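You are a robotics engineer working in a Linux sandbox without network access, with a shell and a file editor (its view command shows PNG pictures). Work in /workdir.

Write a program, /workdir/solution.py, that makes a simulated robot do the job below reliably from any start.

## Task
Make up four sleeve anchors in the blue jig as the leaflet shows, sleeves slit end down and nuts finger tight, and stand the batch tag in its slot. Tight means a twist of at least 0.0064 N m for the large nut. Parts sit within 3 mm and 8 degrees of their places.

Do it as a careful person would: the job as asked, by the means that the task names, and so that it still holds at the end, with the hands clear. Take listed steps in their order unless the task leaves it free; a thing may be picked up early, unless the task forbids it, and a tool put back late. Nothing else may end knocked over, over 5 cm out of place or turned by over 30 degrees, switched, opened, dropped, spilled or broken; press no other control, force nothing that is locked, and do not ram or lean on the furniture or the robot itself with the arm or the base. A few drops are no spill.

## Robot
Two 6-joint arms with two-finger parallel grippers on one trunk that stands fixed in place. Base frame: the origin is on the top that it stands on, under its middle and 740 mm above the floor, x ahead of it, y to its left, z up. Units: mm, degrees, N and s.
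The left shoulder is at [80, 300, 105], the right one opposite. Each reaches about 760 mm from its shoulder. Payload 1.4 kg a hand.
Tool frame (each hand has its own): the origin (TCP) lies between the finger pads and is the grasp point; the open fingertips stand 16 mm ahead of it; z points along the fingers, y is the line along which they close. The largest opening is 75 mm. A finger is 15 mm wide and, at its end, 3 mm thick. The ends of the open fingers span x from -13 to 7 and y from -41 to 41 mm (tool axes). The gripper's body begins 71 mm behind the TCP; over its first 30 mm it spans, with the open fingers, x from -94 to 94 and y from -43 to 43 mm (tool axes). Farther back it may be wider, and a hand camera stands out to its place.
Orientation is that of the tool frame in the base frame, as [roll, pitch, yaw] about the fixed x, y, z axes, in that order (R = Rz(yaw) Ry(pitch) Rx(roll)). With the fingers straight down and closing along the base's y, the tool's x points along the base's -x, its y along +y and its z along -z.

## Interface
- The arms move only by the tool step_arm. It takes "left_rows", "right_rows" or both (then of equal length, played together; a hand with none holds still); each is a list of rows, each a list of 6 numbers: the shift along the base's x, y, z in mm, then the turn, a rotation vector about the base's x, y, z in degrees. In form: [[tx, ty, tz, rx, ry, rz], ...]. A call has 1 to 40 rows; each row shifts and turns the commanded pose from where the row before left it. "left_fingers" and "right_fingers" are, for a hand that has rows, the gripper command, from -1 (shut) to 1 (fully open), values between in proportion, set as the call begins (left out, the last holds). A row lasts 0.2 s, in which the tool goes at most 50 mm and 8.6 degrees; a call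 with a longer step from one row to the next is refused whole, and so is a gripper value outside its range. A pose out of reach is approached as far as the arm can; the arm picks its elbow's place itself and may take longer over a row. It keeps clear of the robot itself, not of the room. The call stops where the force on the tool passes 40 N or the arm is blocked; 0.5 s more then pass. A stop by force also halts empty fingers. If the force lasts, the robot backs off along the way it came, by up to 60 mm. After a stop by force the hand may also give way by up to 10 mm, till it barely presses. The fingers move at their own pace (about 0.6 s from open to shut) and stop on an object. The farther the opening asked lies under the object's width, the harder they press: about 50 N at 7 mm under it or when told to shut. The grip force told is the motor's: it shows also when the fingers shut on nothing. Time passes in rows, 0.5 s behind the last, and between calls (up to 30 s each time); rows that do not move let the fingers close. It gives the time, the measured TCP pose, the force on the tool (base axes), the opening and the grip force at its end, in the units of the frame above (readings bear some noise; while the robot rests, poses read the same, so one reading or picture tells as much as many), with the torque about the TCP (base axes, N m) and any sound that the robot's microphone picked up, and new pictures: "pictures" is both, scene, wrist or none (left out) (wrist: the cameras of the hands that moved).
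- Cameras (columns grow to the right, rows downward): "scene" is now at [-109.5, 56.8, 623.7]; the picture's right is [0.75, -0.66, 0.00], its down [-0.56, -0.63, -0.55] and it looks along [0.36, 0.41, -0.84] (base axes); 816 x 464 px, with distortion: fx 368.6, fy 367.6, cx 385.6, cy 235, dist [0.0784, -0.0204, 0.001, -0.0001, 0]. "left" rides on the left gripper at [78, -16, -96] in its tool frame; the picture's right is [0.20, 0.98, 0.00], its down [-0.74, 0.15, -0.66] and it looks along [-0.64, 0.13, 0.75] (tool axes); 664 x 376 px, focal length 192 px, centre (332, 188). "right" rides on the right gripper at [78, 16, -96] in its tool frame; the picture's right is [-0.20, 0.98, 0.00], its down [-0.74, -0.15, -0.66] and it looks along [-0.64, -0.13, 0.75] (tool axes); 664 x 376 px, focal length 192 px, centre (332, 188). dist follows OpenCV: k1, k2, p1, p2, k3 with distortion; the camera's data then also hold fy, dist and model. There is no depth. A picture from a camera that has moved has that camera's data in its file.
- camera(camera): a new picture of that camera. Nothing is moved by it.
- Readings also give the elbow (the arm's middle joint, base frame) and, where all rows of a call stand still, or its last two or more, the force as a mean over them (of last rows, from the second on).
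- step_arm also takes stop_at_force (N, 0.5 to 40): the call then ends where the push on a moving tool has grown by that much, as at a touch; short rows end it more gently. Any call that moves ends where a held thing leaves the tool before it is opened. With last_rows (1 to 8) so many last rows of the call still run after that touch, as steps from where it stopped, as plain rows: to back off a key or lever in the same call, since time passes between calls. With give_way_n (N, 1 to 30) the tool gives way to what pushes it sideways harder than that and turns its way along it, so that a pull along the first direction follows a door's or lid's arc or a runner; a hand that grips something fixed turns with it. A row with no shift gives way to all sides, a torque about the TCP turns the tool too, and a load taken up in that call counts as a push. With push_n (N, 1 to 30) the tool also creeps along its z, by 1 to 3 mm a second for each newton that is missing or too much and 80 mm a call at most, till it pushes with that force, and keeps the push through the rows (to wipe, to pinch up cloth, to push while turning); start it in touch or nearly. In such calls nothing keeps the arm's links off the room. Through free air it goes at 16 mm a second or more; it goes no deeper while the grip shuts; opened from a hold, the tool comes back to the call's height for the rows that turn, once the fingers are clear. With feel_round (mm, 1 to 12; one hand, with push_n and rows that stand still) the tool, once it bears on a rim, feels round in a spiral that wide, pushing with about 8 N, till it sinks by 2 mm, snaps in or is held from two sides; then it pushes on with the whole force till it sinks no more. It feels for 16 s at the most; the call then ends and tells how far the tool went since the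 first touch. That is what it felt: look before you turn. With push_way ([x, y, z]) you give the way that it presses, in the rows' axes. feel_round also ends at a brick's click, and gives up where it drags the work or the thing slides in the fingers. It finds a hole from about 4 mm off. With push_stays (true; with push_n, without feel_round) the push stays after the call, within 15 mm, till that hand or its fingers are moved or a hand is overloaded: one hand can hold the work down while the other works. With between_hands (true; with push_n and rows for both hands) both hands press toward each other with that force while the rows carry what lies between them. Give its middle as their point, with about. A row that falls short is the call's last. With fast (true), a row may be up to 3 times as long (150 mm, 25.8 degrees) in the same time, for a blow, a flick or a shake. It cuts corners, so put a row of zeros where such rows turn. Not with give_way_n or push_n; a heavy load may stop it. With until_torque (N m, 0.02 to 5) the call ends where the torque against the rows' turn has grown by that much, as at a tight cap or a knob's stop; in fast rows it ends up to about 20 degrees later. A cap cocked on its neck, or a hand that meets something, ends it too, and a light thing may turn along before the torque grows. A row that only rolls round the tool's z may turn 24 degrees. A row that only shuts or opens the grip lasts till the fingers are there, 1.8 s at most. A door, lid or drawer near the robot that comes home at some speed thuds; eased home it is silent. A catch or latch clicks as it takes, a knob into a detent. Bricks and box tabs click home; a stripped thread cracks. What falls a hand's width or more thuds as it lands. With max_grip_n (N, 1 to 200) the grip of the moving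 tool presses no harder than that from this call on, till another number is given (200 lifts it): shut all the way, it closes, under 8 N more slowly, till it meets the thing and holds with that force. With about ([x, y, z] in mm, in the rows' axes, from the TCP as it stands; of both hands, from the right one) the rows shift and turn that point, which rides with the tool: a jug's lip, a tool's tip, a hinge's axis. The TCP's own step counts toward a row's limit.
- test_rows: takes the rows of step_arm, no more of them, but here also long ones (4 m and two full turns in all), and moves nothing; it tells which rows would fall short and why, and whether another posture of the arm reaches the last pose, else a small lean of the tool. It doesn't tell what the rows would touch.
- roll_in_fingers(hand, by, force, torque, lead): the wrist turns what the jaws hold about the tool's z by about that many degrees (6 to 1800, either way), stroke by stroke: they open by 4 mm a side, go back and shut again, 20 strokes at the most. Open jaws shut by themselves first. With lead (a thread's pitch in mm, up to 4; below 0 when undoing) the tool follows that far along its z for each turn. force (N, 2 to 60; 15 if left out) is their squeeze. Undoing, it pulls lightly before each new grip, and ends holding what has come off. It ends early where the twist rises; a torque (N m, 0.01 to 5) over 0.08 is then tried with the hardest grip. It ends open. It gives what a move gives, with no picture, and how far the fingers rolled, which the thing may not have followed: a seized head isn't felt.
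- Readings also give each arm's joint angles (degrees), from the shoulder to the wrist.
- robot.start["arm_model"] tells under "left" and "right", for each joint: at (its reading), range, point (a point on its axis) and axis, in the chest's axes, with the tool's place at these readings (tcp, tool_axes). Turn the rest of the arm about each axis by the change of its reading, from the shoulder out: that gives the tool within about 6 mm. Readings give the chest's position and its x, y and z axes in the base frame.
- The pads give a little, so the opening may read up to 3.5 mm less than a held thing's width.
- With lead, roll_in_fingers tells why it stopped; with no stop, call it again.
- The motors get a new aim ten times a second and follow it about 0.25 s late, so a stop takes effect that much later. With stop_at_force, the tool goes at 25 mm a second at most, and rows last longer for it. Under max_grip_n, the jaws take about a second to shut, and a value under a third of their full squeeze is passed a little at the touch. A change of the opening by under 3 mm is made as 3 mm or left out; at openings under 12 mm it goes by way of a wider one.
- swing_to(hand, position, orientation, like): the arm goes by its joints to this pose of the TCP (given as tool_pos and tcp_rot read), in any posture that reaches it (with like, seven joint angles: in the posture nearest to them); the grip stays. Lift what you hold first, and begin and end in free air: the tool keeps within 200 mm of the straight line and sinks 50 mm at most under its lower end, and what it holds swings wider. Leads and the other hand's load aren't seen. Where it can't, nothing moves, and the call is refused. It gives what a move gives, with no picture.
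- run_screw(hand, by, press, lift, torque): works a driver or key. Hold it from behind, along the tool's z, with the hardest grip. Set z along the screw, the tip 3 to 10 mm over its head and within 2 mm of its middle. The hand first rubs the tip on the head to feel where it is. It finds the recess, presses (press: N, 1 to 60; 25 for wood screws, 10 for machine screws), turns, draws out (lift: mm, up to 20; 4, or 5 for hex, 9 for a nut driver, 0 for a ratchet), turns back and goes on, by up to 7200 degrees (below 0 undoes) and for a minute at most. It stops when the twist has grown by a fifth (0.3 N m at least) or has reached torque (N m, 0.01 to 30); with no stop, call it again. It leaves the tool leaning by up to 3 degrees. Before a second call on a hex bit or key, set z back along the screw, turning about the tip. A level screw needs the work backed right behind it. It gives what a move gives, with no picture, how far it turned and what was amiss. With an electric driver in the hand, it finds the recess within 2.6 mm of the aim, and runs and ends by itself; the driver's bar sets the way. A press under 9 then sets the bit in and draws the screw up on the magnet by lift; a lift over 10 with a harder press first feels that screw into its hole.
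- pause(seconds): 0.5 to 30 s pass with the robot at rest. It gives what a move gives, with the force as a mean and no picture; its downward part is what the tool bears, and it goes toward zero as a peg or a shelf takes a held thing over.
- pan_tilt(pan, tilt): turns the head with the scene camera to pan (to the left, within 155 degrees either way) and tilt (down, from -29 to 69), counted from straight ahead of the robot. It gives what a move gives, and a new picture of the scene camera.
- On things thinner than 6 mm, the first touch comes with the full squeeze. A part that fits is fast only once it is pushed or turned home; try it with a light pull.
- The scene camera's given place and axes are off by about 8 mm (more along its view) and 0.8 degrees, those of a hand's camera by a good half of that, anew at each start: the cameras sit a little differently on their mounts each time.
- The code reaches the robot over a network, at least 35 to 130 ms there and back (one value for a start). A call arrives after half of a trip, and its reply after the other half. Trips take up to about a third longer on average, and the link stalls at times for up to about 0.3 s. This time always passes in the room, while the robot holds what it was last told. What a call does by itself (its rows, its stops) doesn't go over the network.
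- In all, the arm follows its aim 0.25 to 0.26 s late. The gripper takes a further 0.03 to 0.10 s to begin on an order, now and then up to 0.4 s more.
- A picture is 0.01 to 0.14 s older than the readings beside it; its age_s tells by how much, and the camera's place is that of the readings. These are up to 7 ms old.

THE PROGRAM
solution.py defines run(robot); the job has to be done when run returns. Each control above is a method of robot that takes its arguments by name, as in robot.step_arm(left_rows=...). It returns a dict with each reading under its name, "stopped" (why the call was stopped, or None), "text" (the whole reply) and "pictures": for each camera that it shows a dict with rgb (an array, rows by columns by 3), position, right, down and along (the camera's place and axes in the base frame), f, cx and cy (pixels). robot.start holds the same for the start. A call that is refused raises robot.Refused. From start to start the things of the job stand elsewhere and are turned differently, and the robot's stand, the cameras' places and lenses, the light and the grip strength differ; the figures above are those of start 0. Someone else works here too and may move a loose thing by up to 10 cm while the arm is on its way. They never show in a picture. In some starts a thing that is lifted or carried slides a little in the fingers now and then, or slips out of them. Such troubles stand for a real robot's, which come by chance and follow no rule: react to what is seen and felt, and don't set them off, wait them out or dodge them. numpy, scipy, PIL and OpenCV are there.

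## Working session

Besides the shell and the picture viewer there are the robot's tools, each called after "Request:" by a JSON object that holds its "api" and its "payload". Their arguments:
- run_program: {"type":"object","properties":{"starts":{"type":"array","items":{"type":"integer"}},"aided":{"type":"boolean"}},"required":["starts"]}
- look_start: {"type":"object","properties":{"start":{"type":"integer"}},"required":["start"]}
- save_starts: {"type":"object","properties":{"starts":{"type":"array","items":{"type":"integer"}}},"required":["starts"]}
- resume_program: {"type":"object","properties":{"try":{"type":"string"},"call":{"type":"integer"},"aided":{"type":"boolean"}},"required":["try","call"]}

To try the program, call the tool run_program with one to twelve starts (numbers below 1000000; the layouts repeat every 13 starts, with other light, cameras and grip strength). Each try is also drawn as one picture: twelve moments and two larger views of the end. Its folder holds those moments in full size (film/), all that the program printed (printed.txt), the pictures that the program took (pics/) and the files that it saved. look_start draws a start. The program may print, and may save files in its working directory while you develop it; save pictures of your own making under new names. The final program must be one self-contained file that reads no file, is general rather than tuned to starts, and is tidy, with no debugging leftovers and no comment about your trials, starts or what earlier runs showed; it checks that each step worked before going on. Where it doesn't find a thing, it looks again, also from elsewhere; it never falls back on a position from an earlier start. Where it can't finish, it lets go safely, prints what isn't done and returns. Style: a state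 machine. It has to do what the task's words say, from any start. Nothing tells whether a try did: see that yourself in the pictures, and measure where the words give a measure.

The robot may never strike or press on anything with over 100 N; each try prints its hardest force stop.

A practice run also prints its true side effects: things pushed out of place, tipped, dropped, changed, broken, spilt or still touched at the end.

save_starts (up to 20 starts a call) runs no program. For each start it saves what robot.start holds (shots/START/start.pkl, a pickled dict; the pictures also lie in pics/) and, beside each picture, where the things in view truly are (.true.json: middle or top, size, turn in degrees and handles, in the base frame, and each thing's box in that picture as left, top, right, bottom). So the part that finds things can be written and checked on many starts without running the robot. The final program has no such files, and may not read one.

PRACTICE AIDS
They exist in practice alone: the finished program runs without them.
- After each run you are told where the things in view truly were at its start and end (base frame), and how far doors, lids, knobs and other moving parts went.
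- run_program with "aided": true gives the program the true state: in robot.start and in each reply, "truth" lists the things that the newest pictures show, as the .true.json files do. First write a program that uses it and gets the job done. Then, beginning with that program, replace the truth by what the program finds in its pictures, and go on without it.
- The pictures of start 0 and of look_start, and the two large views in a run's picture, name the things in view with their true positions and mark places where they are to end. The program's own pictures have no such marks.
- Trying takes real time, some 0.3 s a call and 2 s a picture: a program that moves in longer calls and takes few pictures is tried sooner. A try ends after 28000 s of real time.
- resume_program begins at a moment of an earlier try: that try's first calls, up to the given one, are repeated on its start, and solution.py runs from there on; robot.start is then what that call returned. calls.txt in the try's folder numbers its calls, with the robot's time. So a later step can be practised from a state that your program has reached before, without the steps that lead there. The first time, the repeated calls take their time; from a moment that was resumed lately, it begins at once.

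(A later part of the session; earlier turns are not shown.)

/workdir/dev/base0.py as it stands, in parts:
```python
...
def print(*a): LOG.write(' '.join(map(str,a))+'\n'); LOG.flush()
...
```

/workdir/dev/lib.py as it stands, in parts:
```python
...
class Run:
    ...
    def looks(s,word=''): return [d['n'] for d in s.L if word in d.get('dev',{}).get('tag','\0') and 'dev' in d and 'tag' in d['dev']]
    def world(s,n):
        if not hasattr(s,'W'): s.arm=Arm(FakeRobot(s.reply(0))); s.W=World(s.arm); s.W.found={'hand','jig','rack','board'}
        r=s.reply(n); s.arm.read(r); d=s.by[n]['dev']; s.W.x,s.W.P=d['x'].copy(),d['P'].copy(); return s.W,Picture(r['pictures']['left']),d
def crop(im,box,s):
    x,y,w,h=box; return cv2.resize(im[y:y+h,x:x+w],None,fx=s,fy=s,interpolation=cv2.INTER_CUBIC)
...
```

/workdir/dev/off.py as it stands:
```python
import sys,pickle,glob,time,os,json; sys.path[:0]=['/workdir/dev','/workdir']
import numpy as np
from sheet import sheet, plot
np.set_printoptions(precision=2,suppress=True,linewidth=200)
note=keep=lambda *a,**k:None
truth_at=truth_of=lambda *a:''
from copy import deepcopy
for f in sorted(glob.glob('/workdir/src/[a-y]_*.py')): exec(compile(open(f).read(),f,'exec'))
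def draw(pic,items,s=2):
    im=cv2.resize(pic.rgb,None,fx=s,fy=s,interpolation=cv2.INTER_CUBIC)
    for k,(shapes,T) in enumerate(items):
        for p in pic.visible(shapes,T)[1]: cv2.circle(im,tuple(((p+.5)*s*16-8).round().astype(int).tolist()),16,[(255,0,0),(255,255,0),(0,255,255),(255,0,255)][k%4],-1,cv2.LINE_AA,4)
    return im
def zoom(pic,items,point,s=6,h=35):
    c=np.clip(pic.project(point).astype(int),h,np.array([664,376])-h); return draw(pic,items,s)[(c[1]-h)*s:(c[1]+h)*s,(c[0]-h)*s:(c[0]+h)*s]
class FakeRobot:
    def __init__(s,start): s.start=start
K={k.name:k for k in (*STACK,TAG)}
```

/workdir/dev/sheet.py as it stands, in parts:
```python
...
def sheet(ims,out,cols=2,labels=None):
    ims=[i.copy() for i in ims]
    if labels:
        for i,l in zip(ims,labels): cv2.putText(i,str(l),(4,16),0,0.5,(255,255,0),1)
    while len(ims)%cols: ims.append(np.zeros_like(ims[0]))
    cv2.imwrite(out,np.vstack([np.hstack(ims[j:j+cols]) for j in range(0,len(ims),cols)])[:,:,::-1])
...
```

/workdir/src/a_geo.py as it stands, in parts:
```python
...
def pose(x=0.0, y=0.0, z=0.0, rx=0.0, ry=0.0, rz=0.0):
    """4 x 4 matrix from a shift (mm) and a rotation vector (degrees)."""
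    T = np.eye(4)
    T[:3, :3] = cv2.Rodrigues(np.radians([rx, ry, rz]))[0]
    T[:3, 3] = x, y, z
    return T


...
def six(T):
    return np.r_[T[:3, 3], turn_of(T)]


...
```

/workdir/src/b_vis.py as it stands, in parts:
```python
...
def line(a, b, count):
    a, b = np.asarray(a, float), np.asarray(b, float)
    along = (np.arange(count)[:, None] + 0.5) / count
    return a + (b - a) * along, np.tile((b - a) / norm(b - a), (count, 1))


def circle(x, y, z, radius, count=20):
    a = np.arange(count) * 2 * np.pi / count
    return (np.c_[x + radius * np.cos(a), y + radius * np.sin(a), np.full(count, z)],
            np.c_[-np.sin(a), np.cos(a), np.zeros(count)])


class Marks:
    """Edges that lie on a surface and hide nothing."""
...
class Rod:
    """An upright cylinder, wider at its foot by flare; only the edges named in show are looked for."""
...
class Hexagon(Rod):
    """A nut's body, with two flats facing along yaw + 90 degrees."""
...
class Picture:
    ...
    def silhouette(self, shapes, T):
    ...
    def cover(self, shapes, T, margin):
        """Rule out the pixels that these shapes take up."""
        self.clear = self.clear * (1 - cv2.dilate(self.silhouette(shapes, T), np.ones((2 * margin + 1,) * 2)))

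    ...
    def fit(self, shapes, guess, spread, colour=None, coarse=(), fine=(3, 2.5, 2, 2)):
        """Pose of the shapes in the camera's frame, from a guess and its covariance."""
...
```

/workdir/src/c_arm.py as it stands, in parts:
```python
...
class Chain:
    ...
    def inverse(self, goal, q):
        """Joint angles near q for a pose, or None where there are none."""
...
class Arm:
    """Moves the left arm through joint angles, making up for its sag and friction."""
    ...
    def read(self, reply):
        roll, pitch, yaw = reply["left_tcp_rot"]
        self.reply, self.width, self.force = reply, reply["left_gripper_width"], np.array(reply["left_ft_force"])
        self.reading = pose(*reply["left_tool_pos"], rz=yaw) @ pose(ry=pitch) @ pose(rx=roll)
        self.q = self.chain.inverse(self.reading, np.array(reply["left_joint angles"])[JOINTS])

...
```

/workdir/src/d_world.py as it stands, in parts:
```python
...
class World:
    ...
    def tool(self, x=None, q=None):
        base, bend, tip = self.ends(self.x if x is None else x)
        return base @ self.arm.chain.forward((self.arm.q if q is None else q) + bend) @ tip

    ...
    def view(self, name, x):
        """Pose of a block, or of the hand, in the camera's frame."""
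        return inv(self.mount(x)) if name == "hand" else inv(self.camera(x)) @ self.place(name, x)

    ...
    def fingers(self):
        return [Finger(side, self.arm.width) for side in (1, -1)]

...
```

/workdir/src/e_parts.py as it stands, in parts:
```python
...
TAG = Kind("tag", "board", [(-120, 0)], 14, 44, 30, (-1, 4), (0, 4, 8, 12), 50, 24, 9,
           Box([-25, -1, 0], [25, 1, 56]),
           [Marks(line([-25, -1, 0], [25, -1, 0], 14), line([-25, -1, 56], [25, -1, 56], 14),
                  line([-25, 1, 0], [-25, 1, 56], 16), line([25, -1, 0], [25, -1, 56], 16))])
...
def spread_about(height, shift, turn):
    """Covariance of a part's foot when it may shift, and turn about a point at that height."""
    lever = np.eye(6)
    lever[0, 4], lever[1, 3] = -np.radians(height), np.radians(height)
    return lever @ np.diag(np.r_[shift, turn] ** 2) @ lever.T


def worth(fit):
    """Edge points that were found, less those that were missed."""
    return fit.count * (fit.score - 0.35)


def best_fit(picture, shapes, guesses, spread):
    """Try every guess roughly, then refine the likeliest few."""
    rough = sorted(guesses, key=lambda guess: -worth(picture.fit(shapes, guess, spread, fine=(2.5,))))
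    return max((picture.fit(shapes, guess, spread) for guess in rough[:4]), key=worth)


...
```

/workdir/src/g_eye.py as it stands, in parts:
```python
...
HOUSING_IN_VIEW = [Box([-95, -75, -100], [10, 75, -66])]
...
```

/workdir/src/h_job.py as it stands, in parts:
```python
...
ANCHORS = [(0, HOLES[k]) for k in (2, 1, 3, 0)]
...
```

View /workdir/tmp/a.png

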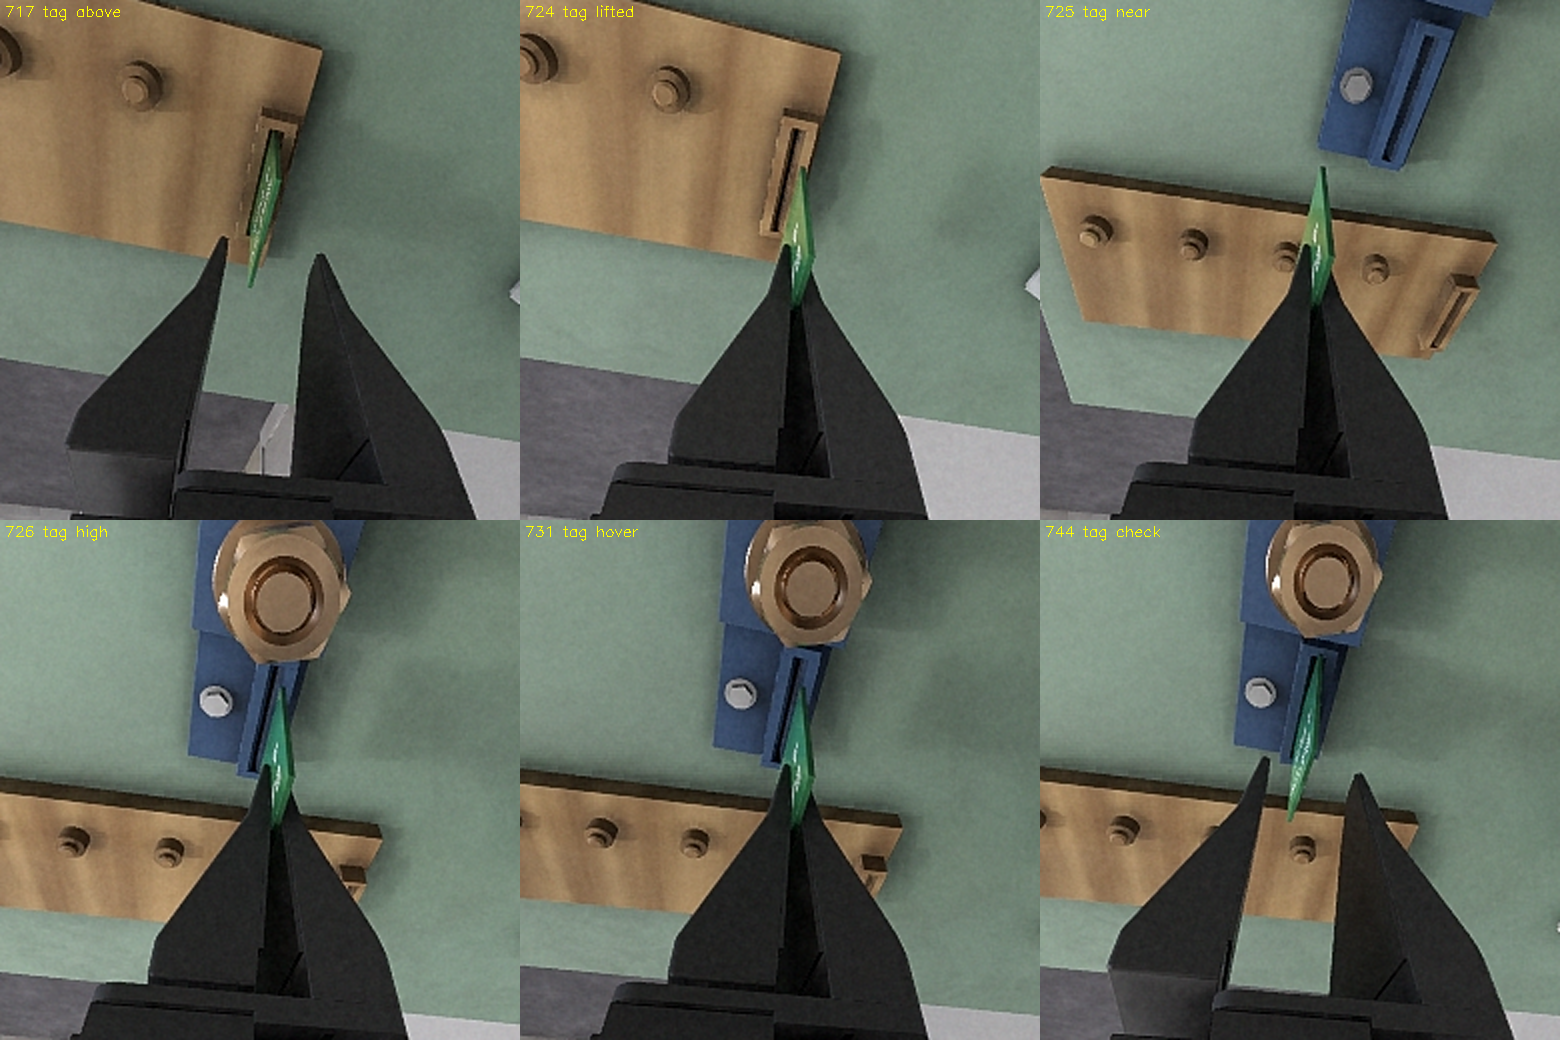

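```bash
cd /workdir; cat > dev/t20.py <<'E'
exec(open('/workdir/dev/lib.py').read())
R=Run('016'); ims=[]
held0=R.by[724]['dev']['held']
for n in (724,725,726,731):
    W,pic,d=R.world(n); tool=W.view('hand',W.x); pic.cover(W.fingers()+HOUSING_IN_VIEW,tool,1)
    table=pic.green>np.percentile(pic.green,85)
    g=pic.green-np.median(pic.green[table]); m=np.clip((g-0.08)/0.12,0,1)
    def fill(T): return (pic.silhouette([TAG.bulk],T)*pic.clear*(2*m-1)).sum()
    print(n,[(s,int(fill(tool@held0@pose(z=-s)))) for s in range(-6,26,2)])
    print('   x',[(s,int(fill(tool@held0@pose(x=s)))) for s in range(-6,7,2)],'ry',[(s,int(fill(tool@held0@pose(z=44)@pose(ry=s)@pose(z=-44)))) for s in range(-12,13,3)])
    ims.append(crop(draw(pic,[(TAG.outline,tool@held0)],1),(290,100,100,110),4)); ims.append(crop(np.uint8(np.dstack([m*255,m*255,pic.clear*100])),(290,100,100,110),4))
sheet(ims,'/workdir/tmp/a.png',4)
E
python3 dev/t20.py
```

```text
724 [(-6, 163), (-4, 147), (-2, 135), (0, 121), (2, 109), (4, 88), (6, 74), (8, 39), (10, 27), (12, 2), (14, -16), (16, -38), (18, -63), (20, -94), (22, -118), (24, -138)]
   x [(-6, -64), (-4, -9), (-2, 56), (0, 121), (2, 126), (4, 84), (6, 43)] ry [(-12, 79), (-9, 99), (-6, 111), (-3, 129), (0, 121), (3, 95), (6, 75), (9, 51), (12, 20)]
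725 [(-6, 187), (-4, 176), (-2, 171), (0, 164), (2, 159), (4, 139), (6, 127), (8, 105), (10, 86), (12, 63), (14, 46), (16, 24), (18, 2), (20, -25), (22, -52), (24, -75)]
   x [(-6, -18), (-4, 37), (-2, 103), (0, 164), (2, 189), (4, 147), (6, 105)] ry [(-12, 129), (-9, 148), (-6, 164), (-3, 179), (0, 164), (3, 138), (6, 120), (9, 100), (12, 69)]
726 [(-6, 252), (-4, 245), (-2, 239), (0, 226), (2, 215), (4, 194), (6, 180), (8, 145), (10, 134), (12, 110), (14, 93), (16, 71), (18, 46), (20, 17), (22, -6), (24, -26)]
   x [(-6, 40), (-4, 95), (-2, 161), (0, 226), (2, 258), (4, 226), (6, 187)] ry [(-12, 213), (-9, 236), (-6, 244), (-3, 249), (0, 226), (3, 200), (6, 180), (9, 157), (12, 124)]
731 [(-6, 259), (-4, 251), (-2, 248), (0, 238), (2, 228), (4, 207), (6, 193), (8, 158), (10, 147), (12, 123), (14, 106), (16, 84), (18, 59), (20, 30), (22, 5), (24, -14)]
   x [(-6, 52), (-4, 107), (-2, 173), (0, 238), (2, 266), (4, 232), (6, 193)] ry [(-12, 218), (-9, 242), (-6, 251), (-3, 261), (0, 238), (3, 212), (6, 192), (9, 169), (12, 138)]
```

View /workdir/tmp/a.png

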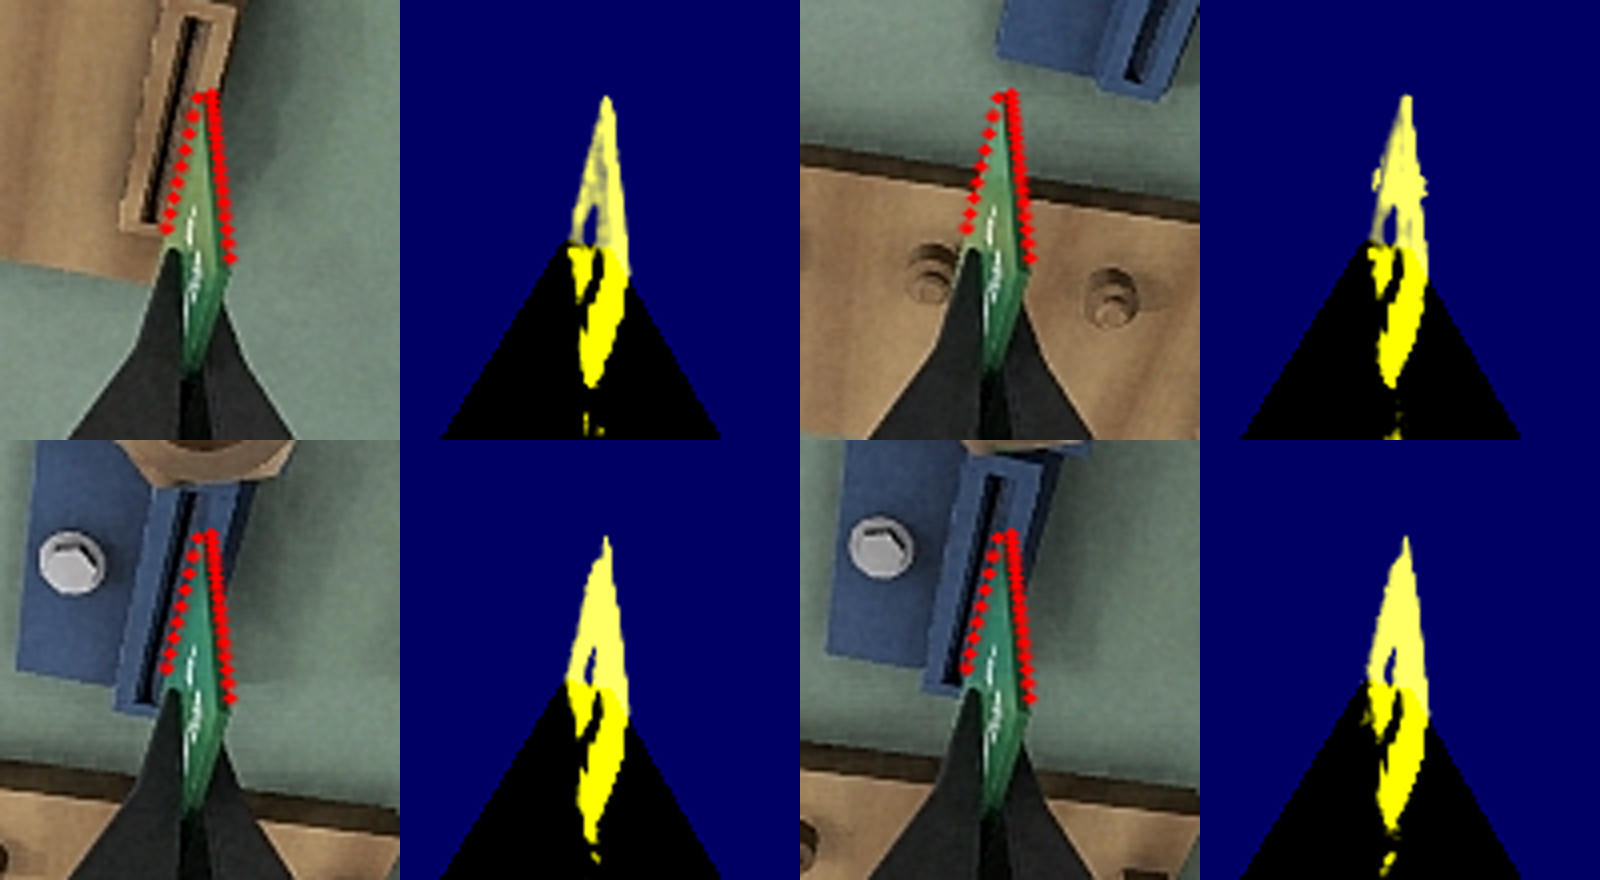

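```bash
cd /workdir; cat > dev/t20.py <<'E'
exec(open('/workdir/dev/lib.py').read())
R=Run('016'); ims=[]
held0=R.by[724]['dev']['held']
OUT=[Marks(line([-25, -1, 0], [25, -1, 0], 14), line([-25, 1, 56], [25, 1, 56], 14), line([25, 1, 0], [25, 1, 56], 16),line([25, -1, 0], [25, -1, 56], 0) if 0 else line([-25, -1, 0], [-25, -1, 56], 16))]
for n in (724,725,726,731):
  for sg in (1,):
    W,pic,d=R.world(n); tool=W.view('hand',W.x)
    print('eye',inv(tool@held0)[:3,3])
    table=pic.green>np.percentile(pic.green,85)
    g=pic.green-np.median(pic.green[table]); m=np.clip((g-0.05)/0.2,0,1); 
    pic.smooth=np.dstack([m*40]*3).astype(np.float32)
    e=np.sign(inv(tool@held0)[1,3])
    OUT=[Marks(line([-25, e, 0], [25, e, 0], 14), line([-25, -e, 56], [25, -e, 56], 14), line([25, -e, 0], [25, -e, 56], 16),line([-25, e, 0], [-25, e, 56], 16))]
    sp=spread_about(44,(0.6,0.25,1.0),(0.4,1.5,0.1))
    fs=[pic.fit(OUT,tool@held0@pose(z=-s),sp) for s in range(-6,26,2)]
    print(n,[(s,int(worth(f))) for s,f in zip(range(-6,26,2),fs)]); f=max(fs,key=worth); print(f.score,six(inv(tool@held0)@f.pose))
    ims.append(crop(draw(pic,[(OUT,f.pose)],4),(290*4,100*4,400,440),1)); ims.append(crop(np.uint8(np.dstack([m*255,m*255,pic.clear*100])),(290,100,100,110),4))
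sheet(ims,'/workdir/tmp/a.png',4)
E
python3 dev/t20.py
```

```text
eye [-79.05 -18.97 137.89]
724 [(-6, 1), (-4, 4), (-2, 3), (0, 0), (2, -5), (4, -7), (6, -7), (8, -7), (10, -8), (12, -8), (14, -6), (16, -5), (18, -6), (20, -7), (22, -9), (24, -10)]
0.43130418044497915 [ 0.24  0.04  3.95  0.12 -0.14  0.  ]
eye [-79.05 -18.97 137.89]
725 [(-6, -4), (-4, 0), (-2, -2), (0, -3), (2, -6), (4, -6), (6, -6), (8, -8), (10, -8), (12, -9), (14, -7), (16, -7), (18, -6), (20, -7), (22, -10), (24, -10)]
0.33712971125653257 [ 0.09  0.04  3.91  0.09 -0.06  0.  ]
eye [-79.05 -18.97 137.89]
726 [(-6, -8), (-4, -4), (-2, -5), (0, -8), (2, -9), (4, -12), (6, -14), (8, -16), (10, -16), (12, -16), (14, -14), (16, -12), (18, -12), (20, -12), (22, -15), (24, -14)]
0.2672502262543192 [-0.16 -0.04  3.89 -0.02  0.14 -0.  ]
eye [-79.05 -18.96 137.89]
731 [(-6, -13), (-4, -7), (-2, -5), (0, -7), (2, -10), (4, -12), (6, -13), (8, -15), (10, -15), (12, -16), (14, -13), (16, -12), (18, -12), (20, -13), (22, -14), (24, -13)]
0.25236350920103134 [-0.19 -0.02  1.93 -0.01  0.2  -0.  ]
```

View /workdir/tmp/a.png

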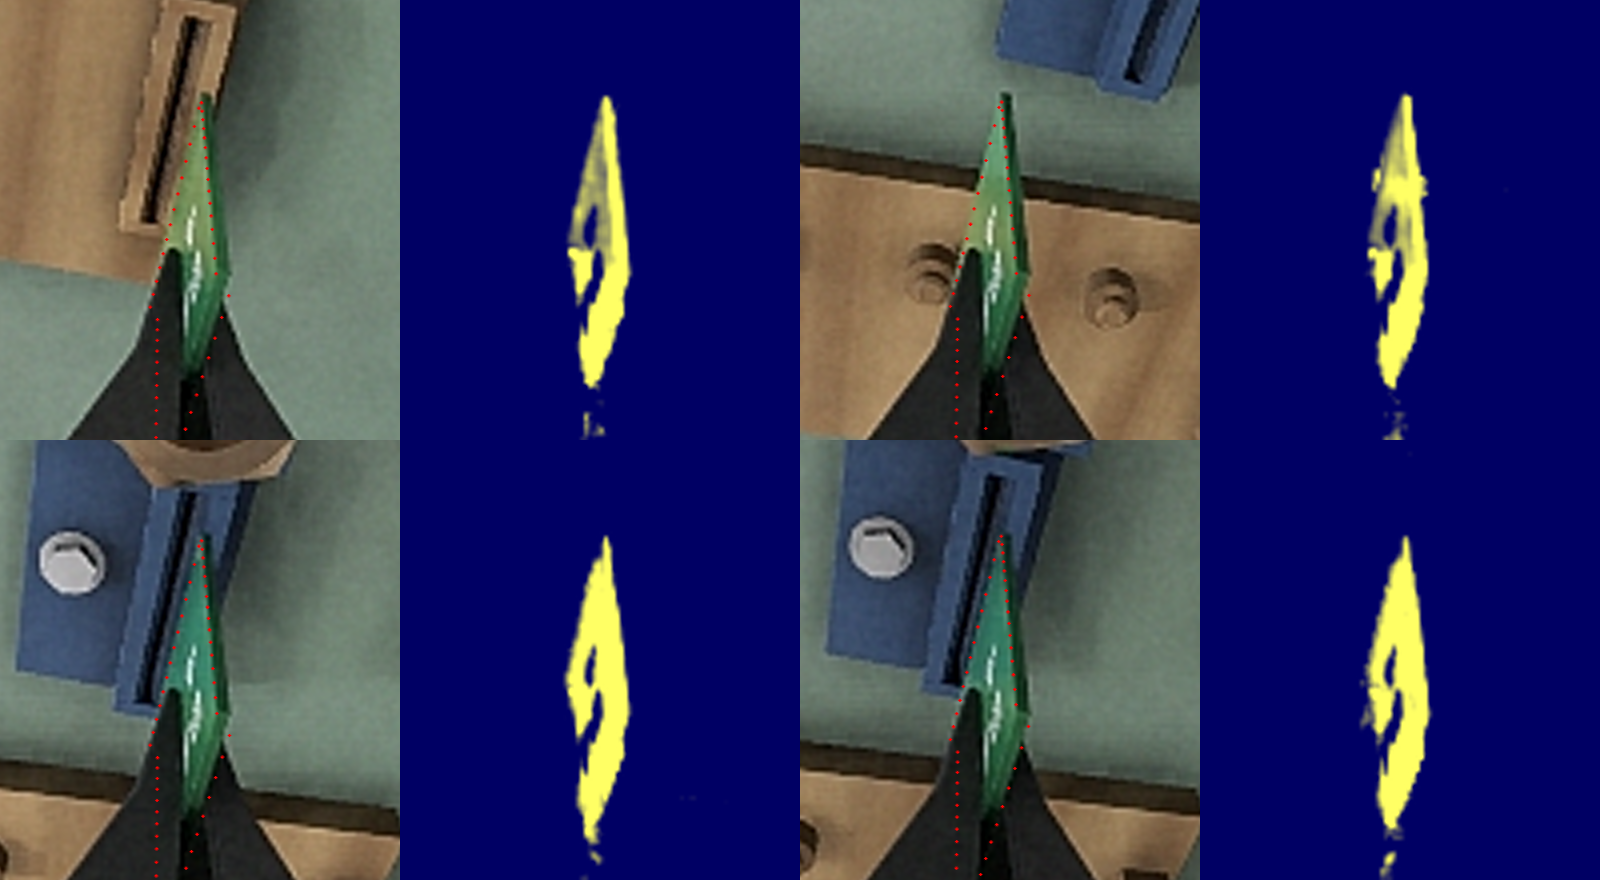

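```bash
cd /workdir; sed -i 's/^    OUT=.*/    OUT=[Marks(line([-25, -1, 0], [5, -1, 0], 10), line([-25, 1, 56], [5, 1, 56], 10), line([-25, 1, 0], [-25, 1, 56], 18))]/' dev/t20.py; python3 dev/t20.py
```

```text
eye [-79.05 -18.97 137.89]
724 [(-6, 14), (-4, 17), (-2, 18), (0, 11), (2, 5), (4, 3), (6, 2), (8, 1), (10, 0), (12, 2), (14, 4), (16, 4), (18, 3), (20, 1), (22, 0), (24, -1)]
0.8249805058514801 [ 0.2   0.12  2.38  0.1  -0.01  0.  ]
eye [-79.05 -18.97 137.89]
725 [(-6, 8), (-4, 12), (-2, 12), (0, 8), (2, 6), (4, 5), (6, 4), (8, 4), (10, 3), (12, 2), (14, 3), (16, 3), (18, 3), (20, 1), (22, -1), (24, -1)]
0.6741096275204097 [ 0.35 -0.09  3.91  0.02 -0.22  0.01]
eye [-79.05 -18.97 137.89]
726 [(-6, 16), (-4, 16), (-2, 15), (0, 11), (2, 6), (4, 5), (6, 2), (8, 1), (10, 0), (12, 0), (14, 2), (16, 2), (18, 0), (20, -1), (22, -2), (24, -3)]
0.7921716290395961 [ 0.51 -0.18  4.   -0.1  -0.4   0.01]
eye [-79.05 -18.96 137.89]
731 [(-6, 11), (-4, 15), (-2, 17), (0, 13), (2, 8), (4, 5), (6, 2), (8, 0), (10, 0), (12, 1), (14, 1), (16, 2), (18, 0), (20, -1), (22, -2), (24, -2)]
0.8026675276206076 [ 0.44 -0.14  2.06 -0.09 -0.32  0.01]
```

View /workdir/tmp/a.png

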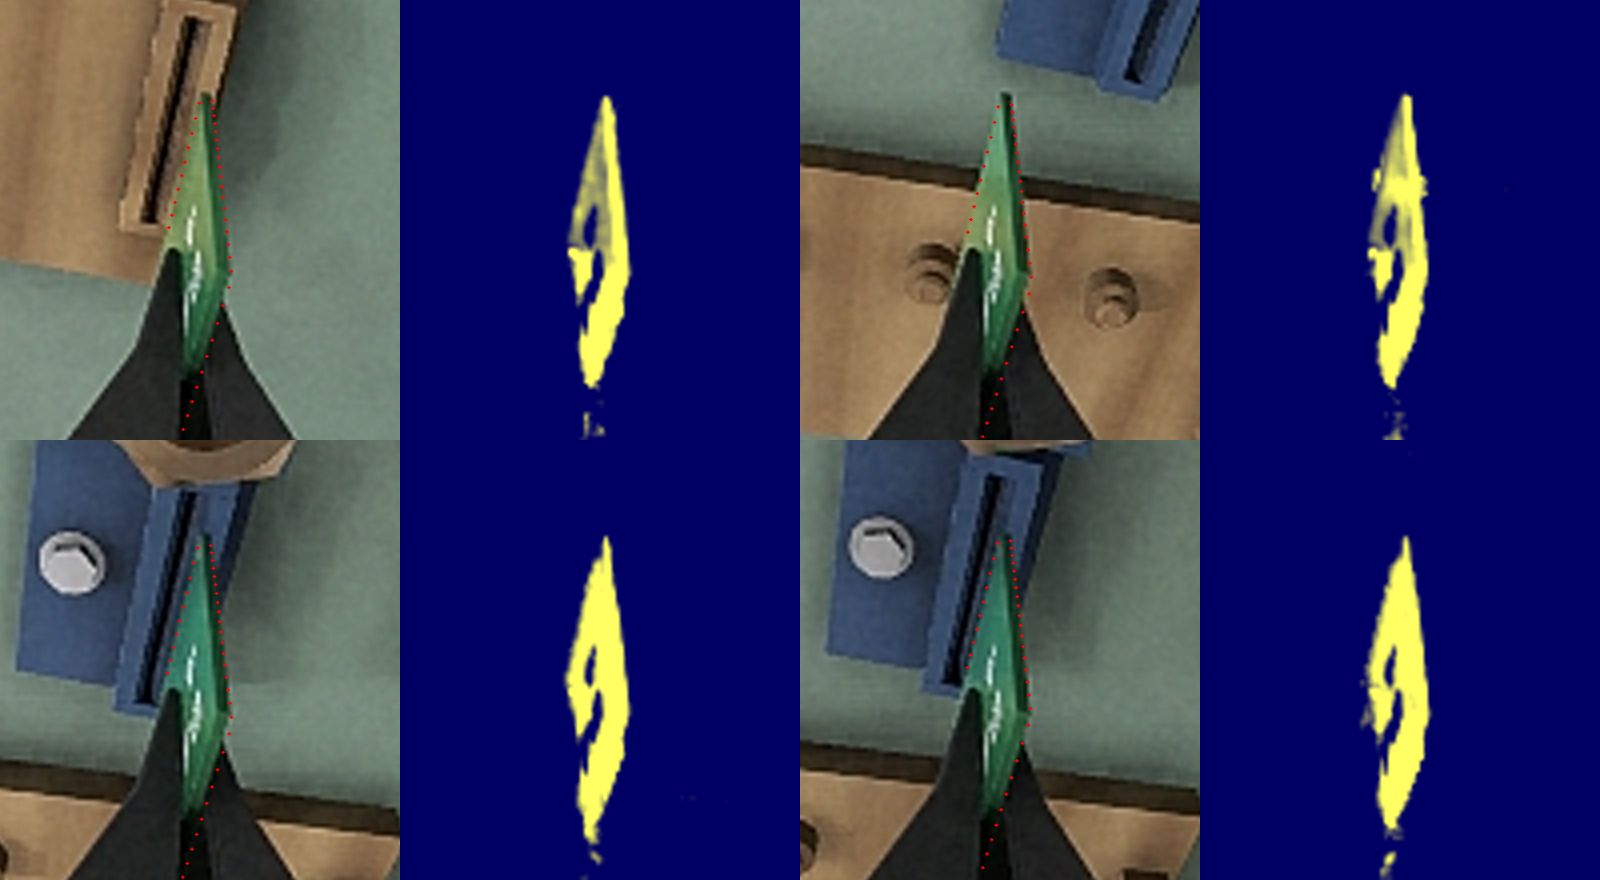

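```bash
cd /workdir; sed -i 's/^    pic.smooth=.*/    pic.clear=cv2.dilate(np.float32(g>0.15),np.ones((5,5)))/' dev/t20.py; python3 dev/t20.py
```

```text
eye [-79.05 -18.97 137.89]
724 [(-6, 6), (-4, 8), (-2, 11), (0, 12), (2, 7), (4, 10), (6, 10), (8, 7), (10, 3), (12, 4), (14, 5), (16, 6), (18, 5), (20, 4), (22, 3), (24, 5)]
0.6935085022051942 [-0.1  -0.    0.25 -0.02  0.27  0.  ]
eye [-79.05 -18.97 137.89]
725 [(-6, 9), (-4, 13), (-2, 16), (0, 17), (2, 12), (4, 9), (6, 12), (8, 9), (10, 5), (12, 7), (14, 9), (16, 8), (18, 9), (20, 8), (22, 6), (24, 9)]
0.8600397003156666 [ 0.21 -0.    0.35 -0.02 -0.02  0.  ]
eye [-79.05 -18.97 137.89]
726 [(-6, 8), (-4, 10), (-2, 14), (0, 13), (2, 7), (4, 4), (6, 6), (8, 4), (10, 2), (12, 4), (14, 6), (16, 5), (18, 4), (20, 4), (22, 3), (24, 4)]
0.736299481282823 [ 0.24 -0.04  1.87  0.06 -0.16  0.  ]
eye [-79.05 -18.96 137.89]
731 [(-6, 8), (-4, 10), (-2, 15), (0, 14), (2, 8), (4, 4), (6, 7), (8, 6), (10, 5), (12, 6), (14, 6), (16, 5), (18, 6), (20, 4), (22, 4), (24, 5)]
0.7644449202168317 [ 0.27 -0.05  1.88  0.04 -0.18  0.01]
```

```bash
cd /workdir; cat > dev/t21.py <<'E'
exec(open('/workdir/dev/lib.py').read())
R=Run('016'); arm=Arm(FakeRobot(R.L[0]['reply'])); T=arm.reading.copy()
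for e in R.L[1:]:
    for r in e['kw']['left_rows']:
        p=T[:3,3]+r[:3]; T=pose(0,0,0,*r[3:])@T; T[:3,3]=p
    arm.read(e['reply']); c=arm.chain.inverse(T,arm.q)
    if e.get('dev',{}).get('tag')=='stroke' or (e['kw'].get('fast') and 440<e['n']<460): print(e['n'],e.get('dev',{}).get('tag'),c-arm.q,e['reply']['left_ft_force'],e['reply']['left_wrist_torque'],e['reply']['left_gripper_width'],e['reply']['left_finger_force'])
print(R.by[447]['reply']['text'][:1500])
E
python3 dev/t21.py; python3 dev/dry.py 0 1 2 3 4 5 6 7 8 9 10 11 12 | grep -v todo
```

```text
399 stroke [ 0.11  0.86  0.17 -0.8  -0.72 -0.74] [0.5, 1.2, 3.5] [-0.01, 0.02, 0.08] 18.6 19.8
403 stroke [-0.04  1.17  0.52 -1.08 -0.43 -0.87] [-0.1, 1.2, 7.5] [-0.11, 0.08, 0.02] 18.6 19.5
407 stroke [-0.11  1.   -0.26 -0.52 -0.35 -0.76] [2.6, 0.7, 2.3] [-0.04, 0.04, 0.01] 18.6 19.3
411 stroke [ 0.03  0.88 -0.21 -0.55 -0.25 -0.72] [0.2, 0.1, 3.2] [-0.05, 0.04, 0.01] 18.6 19.8
415 stroke [-0.01  1.02 -0.42 -0.38 -0.24 -0.96] [1.4, 0.3, 2.6] [-0.01, 0.01, 0.01] 18.6 19.3
419 stroke [ 0.1   0.93 -0.56 -0.05 -0.34 -0.84] [1.3, 0.3, 2.1] [-0.02, 0.04, -0.02] 18.6 20.2
423 stroke [-0.14  0.85 -0.56 -0.09 -0.25 -0.88] [1.7, 0.6, 1.1] [0.04, 0.03, 0.02] 18.6 19.6
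427 stroke [ 0.14  0.63 -0.68  0.25 -0.05 -0.91] [1.3, 0.3, 2.6] [-0.05, -0.03, 0.04] 18.6 20.1
431 stroke [ 0.01  0.98 -0.96  0.41 -0.44 -0.73] [-0.3, 0.6, 2.1] [0.0, -0.04, 0.04] 18.6 20.3
435 stroke [ 0.04  0.83 -0.79  0.77 -0.41 -0.98] [0.6, 0.4, 2.7] [-0.06, -0.05, 0.04] 19.0 19.4
439 stroke [-0.2   0.84 -0.83  0.82 -0.71 -1.02] [0.3, 0.3, 2.3] [0.01, -0.03, 0.03] 19.0 18.6
441 None [ 0.6   0.77 -1.07  0.77  0.05  0.47] [1.9, 0.3, 1.6] [0.02, 0.0, -0.04] 28.1 0.0
443 stroke [-0.12  0.97 -0.88  0.84 -0.72 -0.94] [0.0, 0.3, 1.7] [-0.02, -0.04, 0.05] 19.0 18.6
445 None [ 0.39  0.68 -1.11  1.03  0.02  0.26] [1.6, -0.6, 0.5] [0.02, -0.04, -0.05] 28.0 0.2
447 stroke [-0.22  1.61  0.09 -0.18 -0.9  -1.31] [0.1, -0.2, 8.3] [-0.13, 0.05, 0.04] 21.1 50.5
450 None [ 0.66  0.74 -1.27  0.9   0.22  0.63] [2.2, -0.3, 0.3] [0.03, -0.03, -0.03] 28.1 0.1
452 stroke [ 0.03  1.78  0.52 -1.59 -0.57 -1.19] [0.0, -0.9, 11.4] [-0.18, 0.17, 0.05] 18.8 51.2
487 stroke [-0.53  0.79 -0.69  0.4  -0.3  -1.52] [0.7, 0.4, 3.1] [-0.03, 0.03, 0.0] 18.6 19.5
491 stroke [-0.52  0.82 -0.16 -0.01 -0.06 -1.4 ] [1.6, -0.5, 6.2] [-0.1, 0.0, 0.01] 18.5 19.7
495 stroke [-0.25  0.67 -0.66  0.53  0.12 -0.94] [2.1, -0.4, 3.2] [-0.02, 0.02, 0.02] 18.5 19.2
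499 stroke [-0.38  0.91 -1.    0.77  0.16 -1.07] [2.0, -0.9, 2.6] [-0.07, 0.01, 0.03] 18.3 19.5
503 stroke [-0.34  0.41 -0.6   0.58  0.09 -1.33] [1.7, -0.9, 2.4] [-0.07, -0.02, -0.01] 18.5 19.8
507 stroke [-0.29  0.97 -0.78  0.53  0.24 -1.38] [1.4, -0.4, 4.0] [-0.06, 0.02, 0.0] 18.3 18.7
511 stroke [-0.09  0.88 -0.76  0.65  0.33 -1.18] [1.5, 0.7, 4.0] [-0.08, 0.02, 0.03] 18.3 19.0
515 stroke [-0.42  0.75 -0.72  0.56  0.21 -1.11] [1.6, 0.7, 2.3] [0.0, 0.01, -0.03] 18.3 18.6
519 stroke [ 0.03  0.8  -0.68  0.64  0.69 -0.95] [1.2, -0.4, 2.9] [-0.09, -0.02, 0.0] 18.3 19.5
523 stroke [-0.24  0.84 -0.88  0.66  0.3  -1.33] [1.1, -0.2, 2.5] [-0.03, 0.0, 0.06] 18.2 19.8
527 stroke [-0.22  0.8  -0.87  0.62  0.34 -1.11] [1.9, 0.8, 3.7] [-0.06, 0.0, -0.01] 18.2 18.4
531 stroke [-0.19  0.96 -0.98  0.84  0.42 -1.38] [1.3, -0.3, 4.6] [-0.08, 0.01, 0.04] 18.3 19.3
535 stroke [ 0.08  1.71  0.59 -0.87  0.28 -1.49] [-1.3, -1.3, 10.8] [-0.21, 0.13, 0.1] 17.9 51.7
540 stroke [-0.3   1.58  0.61 -0.82  0.2  -1.98] [0.6, -0.8, 12.9] [-0.19, 0.13, 0.06] 17.9 51.3
576 stroke [ 0.84  0.57 -0.51  0.43 -0.18 -0.24] [1.9, 1.2, 3.9] [-0.06, 0.02, 0.03] 18.6 20.1
580 stroke [ 0.93  0.8  -0.27  0.06  0.01 -0.24] [0.7, 0.1, 5.3] [-0.12, -0.05, 0.03] 18.6 20.1
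584 stroke [ 0.89  0.16 -0.45  0.48  0.12 -0.29] [1.8, 0.5, 1.1] [0.03, -0.05, 0.03] 18.5 19.2
588 stroke [ 0.81  0.35 -0.57  0.46 -0.02 -0.07] [0.3, 0.1, 0.6] [-0.02, 0.02, -0.02] 18.6 19.5
592 stroke [ 1.02  0.12 -0.68  0.74 -0.11 -0.16] [2.5, 1.0, 2.2] [-0.01, -0.03, 0.01] 18.6 20.1
596 stroke [ 0.73  0.27 -0.63  0.38 -0.02 -0.06] [1.4, 0.4, 2.1] [-0.04, 0.03, 0.06] 18.6 20.0
600 stroke [ 0.62  0.01 -0.26 -0.03 -0.28 -0.38] [1.6, 2.1, 3.2] [-0.05, 0.04, 0.03] 18.6 19.7
604 stroke [ 0.81  0.34 -0.42  0.18 -0.04 -0.18] [-1.0, 2.0, 0.5] [0.0, 0.07, 0.01] 18.6 19.2
608 stroke [ 1.03  0.26 -0.48  0.2   0.12 -0.06] [0.9, 1.1, 3.0] [0.0, -0.02, 0.03] 18.6 19.8
612 stroke [ 0.71 -0.   -0.49  0.4  -0.17 -0.29] [1.4, 1.4, 3.0] [0.01, -0.02, 0.05] 18.6 18.7
616 stroke [ 0.89  0.22 -0.4   0.14 -0.07 -0.2 ] [0.5, 0.4, 2.7] [-0.03, -0.03, 0.04] 18.5 19.5
620 stroke [ 0.85  0.3  -0.49  0.14 -0.1  -0.34] [0.8, 0.4, 1.4] [-0.01, 0.02, -0.01] 18.6 19.3
624 stroke [ 0.73  1.33  0.85 -1.26 -0.42 -0.53] [-1.0, 0.1, 10.1] [-0.17, -0.02, 0.04] 18.2 51.5
629 stroke [ 0.82  1.15  0.97 -1.25 -0.28 -0.64] [0.8, -0.5, 10.0] [-0.16, 0.03, 0.06] 18.1 51.3
659 stroke [-0.07  0.36  0.25 -0.22 -0.17 -0.75] [1.7, 0.0, 4.5] [0.0, 0.04, 0.05] 18.6 19.7
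663 stroke [-0.51  0.16  0.42  0.02 -0.55 -1.59] [1.1, -0.1, 5.1] [-0.07, 0.09, 0.01] 18.5 19.6
667 stroke [-0.25  0.29 -0.32  0.49  0.03 -1.03] [0.1, -0.8, 0.7] [-0.01, 0.0, 0.03] 18.6 20.0
671 stroke [-0.92  0.34 -0.46  0.63 -0.75 -1.8 ] [2.3, 0.3, 2.0] [-0.04, 0.05, 0.04] 18.6 19.2
675 stroke [-0.19  0.32 -0.21  0.35 -0.06 -1.27] [1.9, -0.3, 0.9] [-0.05, -0.05, 0.01] 18.6 20.2
679 stroke [-0.44 -0.27  0.21  0.24 -0.28 -1.63] [1.6, 0.3, 0.7] [-0.04, 0.03, 0.02] 18.6 20.0
683 stroke [-0.47 -0.04  0.21  0.12 -0.37 -1.66] [1.1, -0.7, 3.3] [-0.05, 0.04, 0.03] 18.5 19.9
687 stroke [-0.61  0.09 -0.12  0.52 -0.55 -1.89] [0.9, 0.9, 1.2] [-0.05, -0.03, 0.03] 18.5 19.5
691 stroke [-0.8   0.04 -0.13  0.48 -0.66 -1.89] [1.4, -0.3, 0.4] [0.0, -0.05, 0.01] 18.5 19.7
695 stroke [-0.81 -0.14  0.03  0.38 -0.47 -2.1 ] [1.8, -0.8, 1.0] [-0.03, -0.01, 0.04] 18.6 19.4
699 stroke [-0.78 -0.29  0.11  0.28 -0.78 -2.08] [3.4, -0.2, 0.4] [0.0, -0.08, 0.02] 18.5 19.6
703 stroke [-0.89  0.21 -0.04  0.34 -0.75 -1.98] [1.8, -0.2, 1.5] [-0.01, -0.09, 0.0] 18.5 19.7
707 stroke [-0.67  1.    1.5  -1.22 -0.59 -2.33] [-0.4, -0.7, 8.5] [-0.12, 0.18, 0.02] 18.1 51.7
712 stroke [-0.77  0.98  1.56 -1.26 -0.69 -2.53] [0.4, -0.1, 9.2] [-0.08, 0.19, 0.06] 18.1 50.9
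time: 760.8
left_tool_pos: [217.5, 339.5, 111.3]
left_tcp_rot: [179.3, -2.5, 83.6]
left_ft_force: [0.1, -0.2, 8.3]
left_mean force: [0.45, 0.22, 8.74]
left_wrist_torque: [-0.13, 0.05, 0.04]
left_gripper_width: 21.1
left_finger_force: 50.5
left_joint angles: [4.2, -27.8, 0.0, 129.1, 77.9, 92.4, -92.2]
left_elbow: [-43.0, 308.0, 339.0]
right_tool_pos: [397.7, -295.7, 125.1]
right_tcp_rot: [179.7, -0.8, 179.9]
right_ft_force: [-0.7, 0.2, -0.4]
right_mean force: [0.22, -0.17, 0.15]
right_wrist_torque: [-0.01, 0.02, 0.0]
right_gripper_width: 75.0
right_finger_force: 0.1
right_joint angles: [0.5, 25.5, 0.0, 73.4, 81.9, 89.6, 0.6]
right_elbow: [194.2, -299.0, 342.8]
left joints allow a turn about the tool's z of: [20.0, -240.0]
chest position: [-0.2, 0.2, 105.0]
chest axes: [[1.0, 0.0, 0.0001], [0.0, 1.0, 0.0001], [-0.0001, -0.0001, 1.0]]
head pan, tilt: [37.3, 51.7]
     20/0 20/0 20/0 20/0 20/0 20/0 20/0 20/0 8/0 8/0 8/0 8/0 0/13 0/-28 0/22 0/11 0/-30 0/-14 0/-23 0/-10 0/4
     20/0 20/0 20/0 20/0 20/0 20/0 20/0 20/0 8/0 8/0 8/0 8/0 0/25 0/-1 0/-27 0/20 0/-20 0/9 0/-15 0/28 0/17
     20/0 20/0 20/0 20/0 20/20 20/20 20/20 20/0 8/0 8/0 8/0 8/0 0/20 0/26 0/27 0/22 0/-26 0/18 0/-81 4/67 0/12
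     20/0 20/0 20/20 20/0 20/0 20/0 20/0 20/0 8/0 8/0 8/0 8/0 0/9 0/6 0/18 0/-10 0/27 0/18 0/-26 0/-28 0/-1
     20/0 20/0 20/0 24/0 20/0 20/0 20/0 24/0 8/0 8/0 8/0 8/0 0/15 0/10 0/28 0/-10 0/-22 0/-7 0/-15 0/29 0/1
     20/0 20/0 20/0 20/0 20/0 20/0 20/0 20/0 8/0 8/0 8/0 8/0 0/15 0/-21 0/26 0/11 0/-25 0/-24 0/-18 0/-2 0/3
     20/0 20/0 20/0 20/0 20/0 20/0 20/0 20/0 8/0 8/0 8/0 8/0 0/3 0/-22 0/17 0/7 0/30 0/6 0/-20 0/-26 0/-14
     20/0 20/0 20/0 20/0 20/0 20/0 20/0 20/0 8/0 8/0 8/0 8/0 0/-29 0/-17 0/-21 0/-7 0/-14 0/28 0/-8 0/3 0/22
     20/0 20/0 20/0 20/0 20/0 20/0 20/0 20/0 8/0 8/-20 8/0 8/-20 0/-6 0/-17 0/6 0/18 0/-18 0/27 0/-28 0/5 0/-40
     20/0 20/0 20/0 20/0 20/0 20/0 20/0 20/0 8/0 8/0 8/0 8/0 0/-12 0/-29 0/-6 0/-22 0/-1 0/12 0/-57 0/49 0/44
     20/0 20/0 20/20 20/0 20/0 20/0 20/20 20/0 8/0 8/0 8/0 8/0 0/-21 0/14 0/-15 0/16 0/50 0/53 8/-6 8/7 0/33
     20/0 20/0 20/0 20/0 20/0 20/0 20/0 20/0 8/0 8/0 8/0 8/0 0/-1 0/-20 0/7 0/-19 0/-9 0/0 0/15 0/-10 0/-18
     20/0 20/0 20/0 20/0 20/0 20/0 20/0 20/0 8/0 8/-20 8/0 8/0 0/-15 0/6 0/-7 0/-16 0/-1 0/-21 0/4 0/16 0/38
```

```bash
cd /workdir; cat > dev/t22.py <<'E'
exec(open('/workdir/dev/lib.py').read())
R=Run('016'); ims=[]
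def model(g,yaw):
    return [Hexagon(0,0,18.8,g,10+g,yaw),Marks(circle(0,0,10+g,6.3)),Rod(0,0,11.9,-2.4,0,'top bottom'),Rod(0,0,7.9,-60,-2.4,'sides')]+([Marks(circle(0,0,10,4.6))] if g<3 else [])
for k,n in enumerate(R.looks('nut check')):
    W,pic,d=R.world(n); tool=W.view('hand',W.x); pic.cover(W.fingers()+HOUSING_IN_VIEW,tool,1)
    place=ANCHORS[k//2]; view=W.view('jig',W.x)@pose(*place,98)
    sp=spread_about(0,(0.7,0.7,1.0),(0.4,0.4,2))
    out=[]
    for g in np.arange(0,12,1.0):
        f=best_fit(pic,model(g,0),[view@pose(rz=y) for y in range(0,60,6)],sp); out.append((worth(f),g,f))
    w,g,f=max(out,key=lambda o:o[0]); print(n,[int(o[0]) for o in out],g,'%.2f'%f.score,six(inv(view)@f.pose))
    ims.append(zoom(pic,[(model(g,0),f.pose)],f.pose[:3,3],s=6,h=33))
sheet(ims,'/workdir/tmp/a.png',4)
E
python3 dev/t22.py
```

```text
392 [8, 9, 9, 10, 11, 16, 14, 18, 15, 16, 27, 33] 11.0 0.62 [ 0.23 -0.35  0.39  0.05 -0.01 12.26]
455 [49, 54, 50, 44, 33, 27, 27, 22, 20, 23, 21, 20] 1.0 0.71 [ 0.69 -0.34  0.56  0.03  0.08 24.21]
481 [13, 13, 14, 15, 13, 16, 15, 21, 19, 19, 33, 34] 11.0 0.62 [ 0.21 -0.41  0.46  0.01  0.15 53.51]
543 [45, 45, 43, 34, 25, 25, 23, 20, 15, 14, 12, 10] 0.0 0.66 [ 0.46 -0.56  0.76  0.01  0.04 41.71]
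570 [33, 30, 27, 19, 15, 17, 24, 21, 20, 38, 43, 42] 10.0 0.68 [ 0.67  0.09  0.78 -0.06  0.1  35.96]
632 [33, 46, 49, 36, 34, 28, 23, 19, 18, 14, 16, 13] 2.0 0.68 [ 0.44 -0.28  0.39 -0.09  0.06 18.18]
654 [12, 19, 16, 16, 15, 17, 22, 25, 25, 18, 33, 31] 10.0 0.61 [ 0.3  -0.69  0.74  0.06 -0.02 36.37]
715 [51, 56, 49, 40, 30, 25, 23, 22, 21, 21, 18, 18] 1.0 0.73 [ 0.57 -0.66  0.39  0.09  0.04 47.6 ]
```

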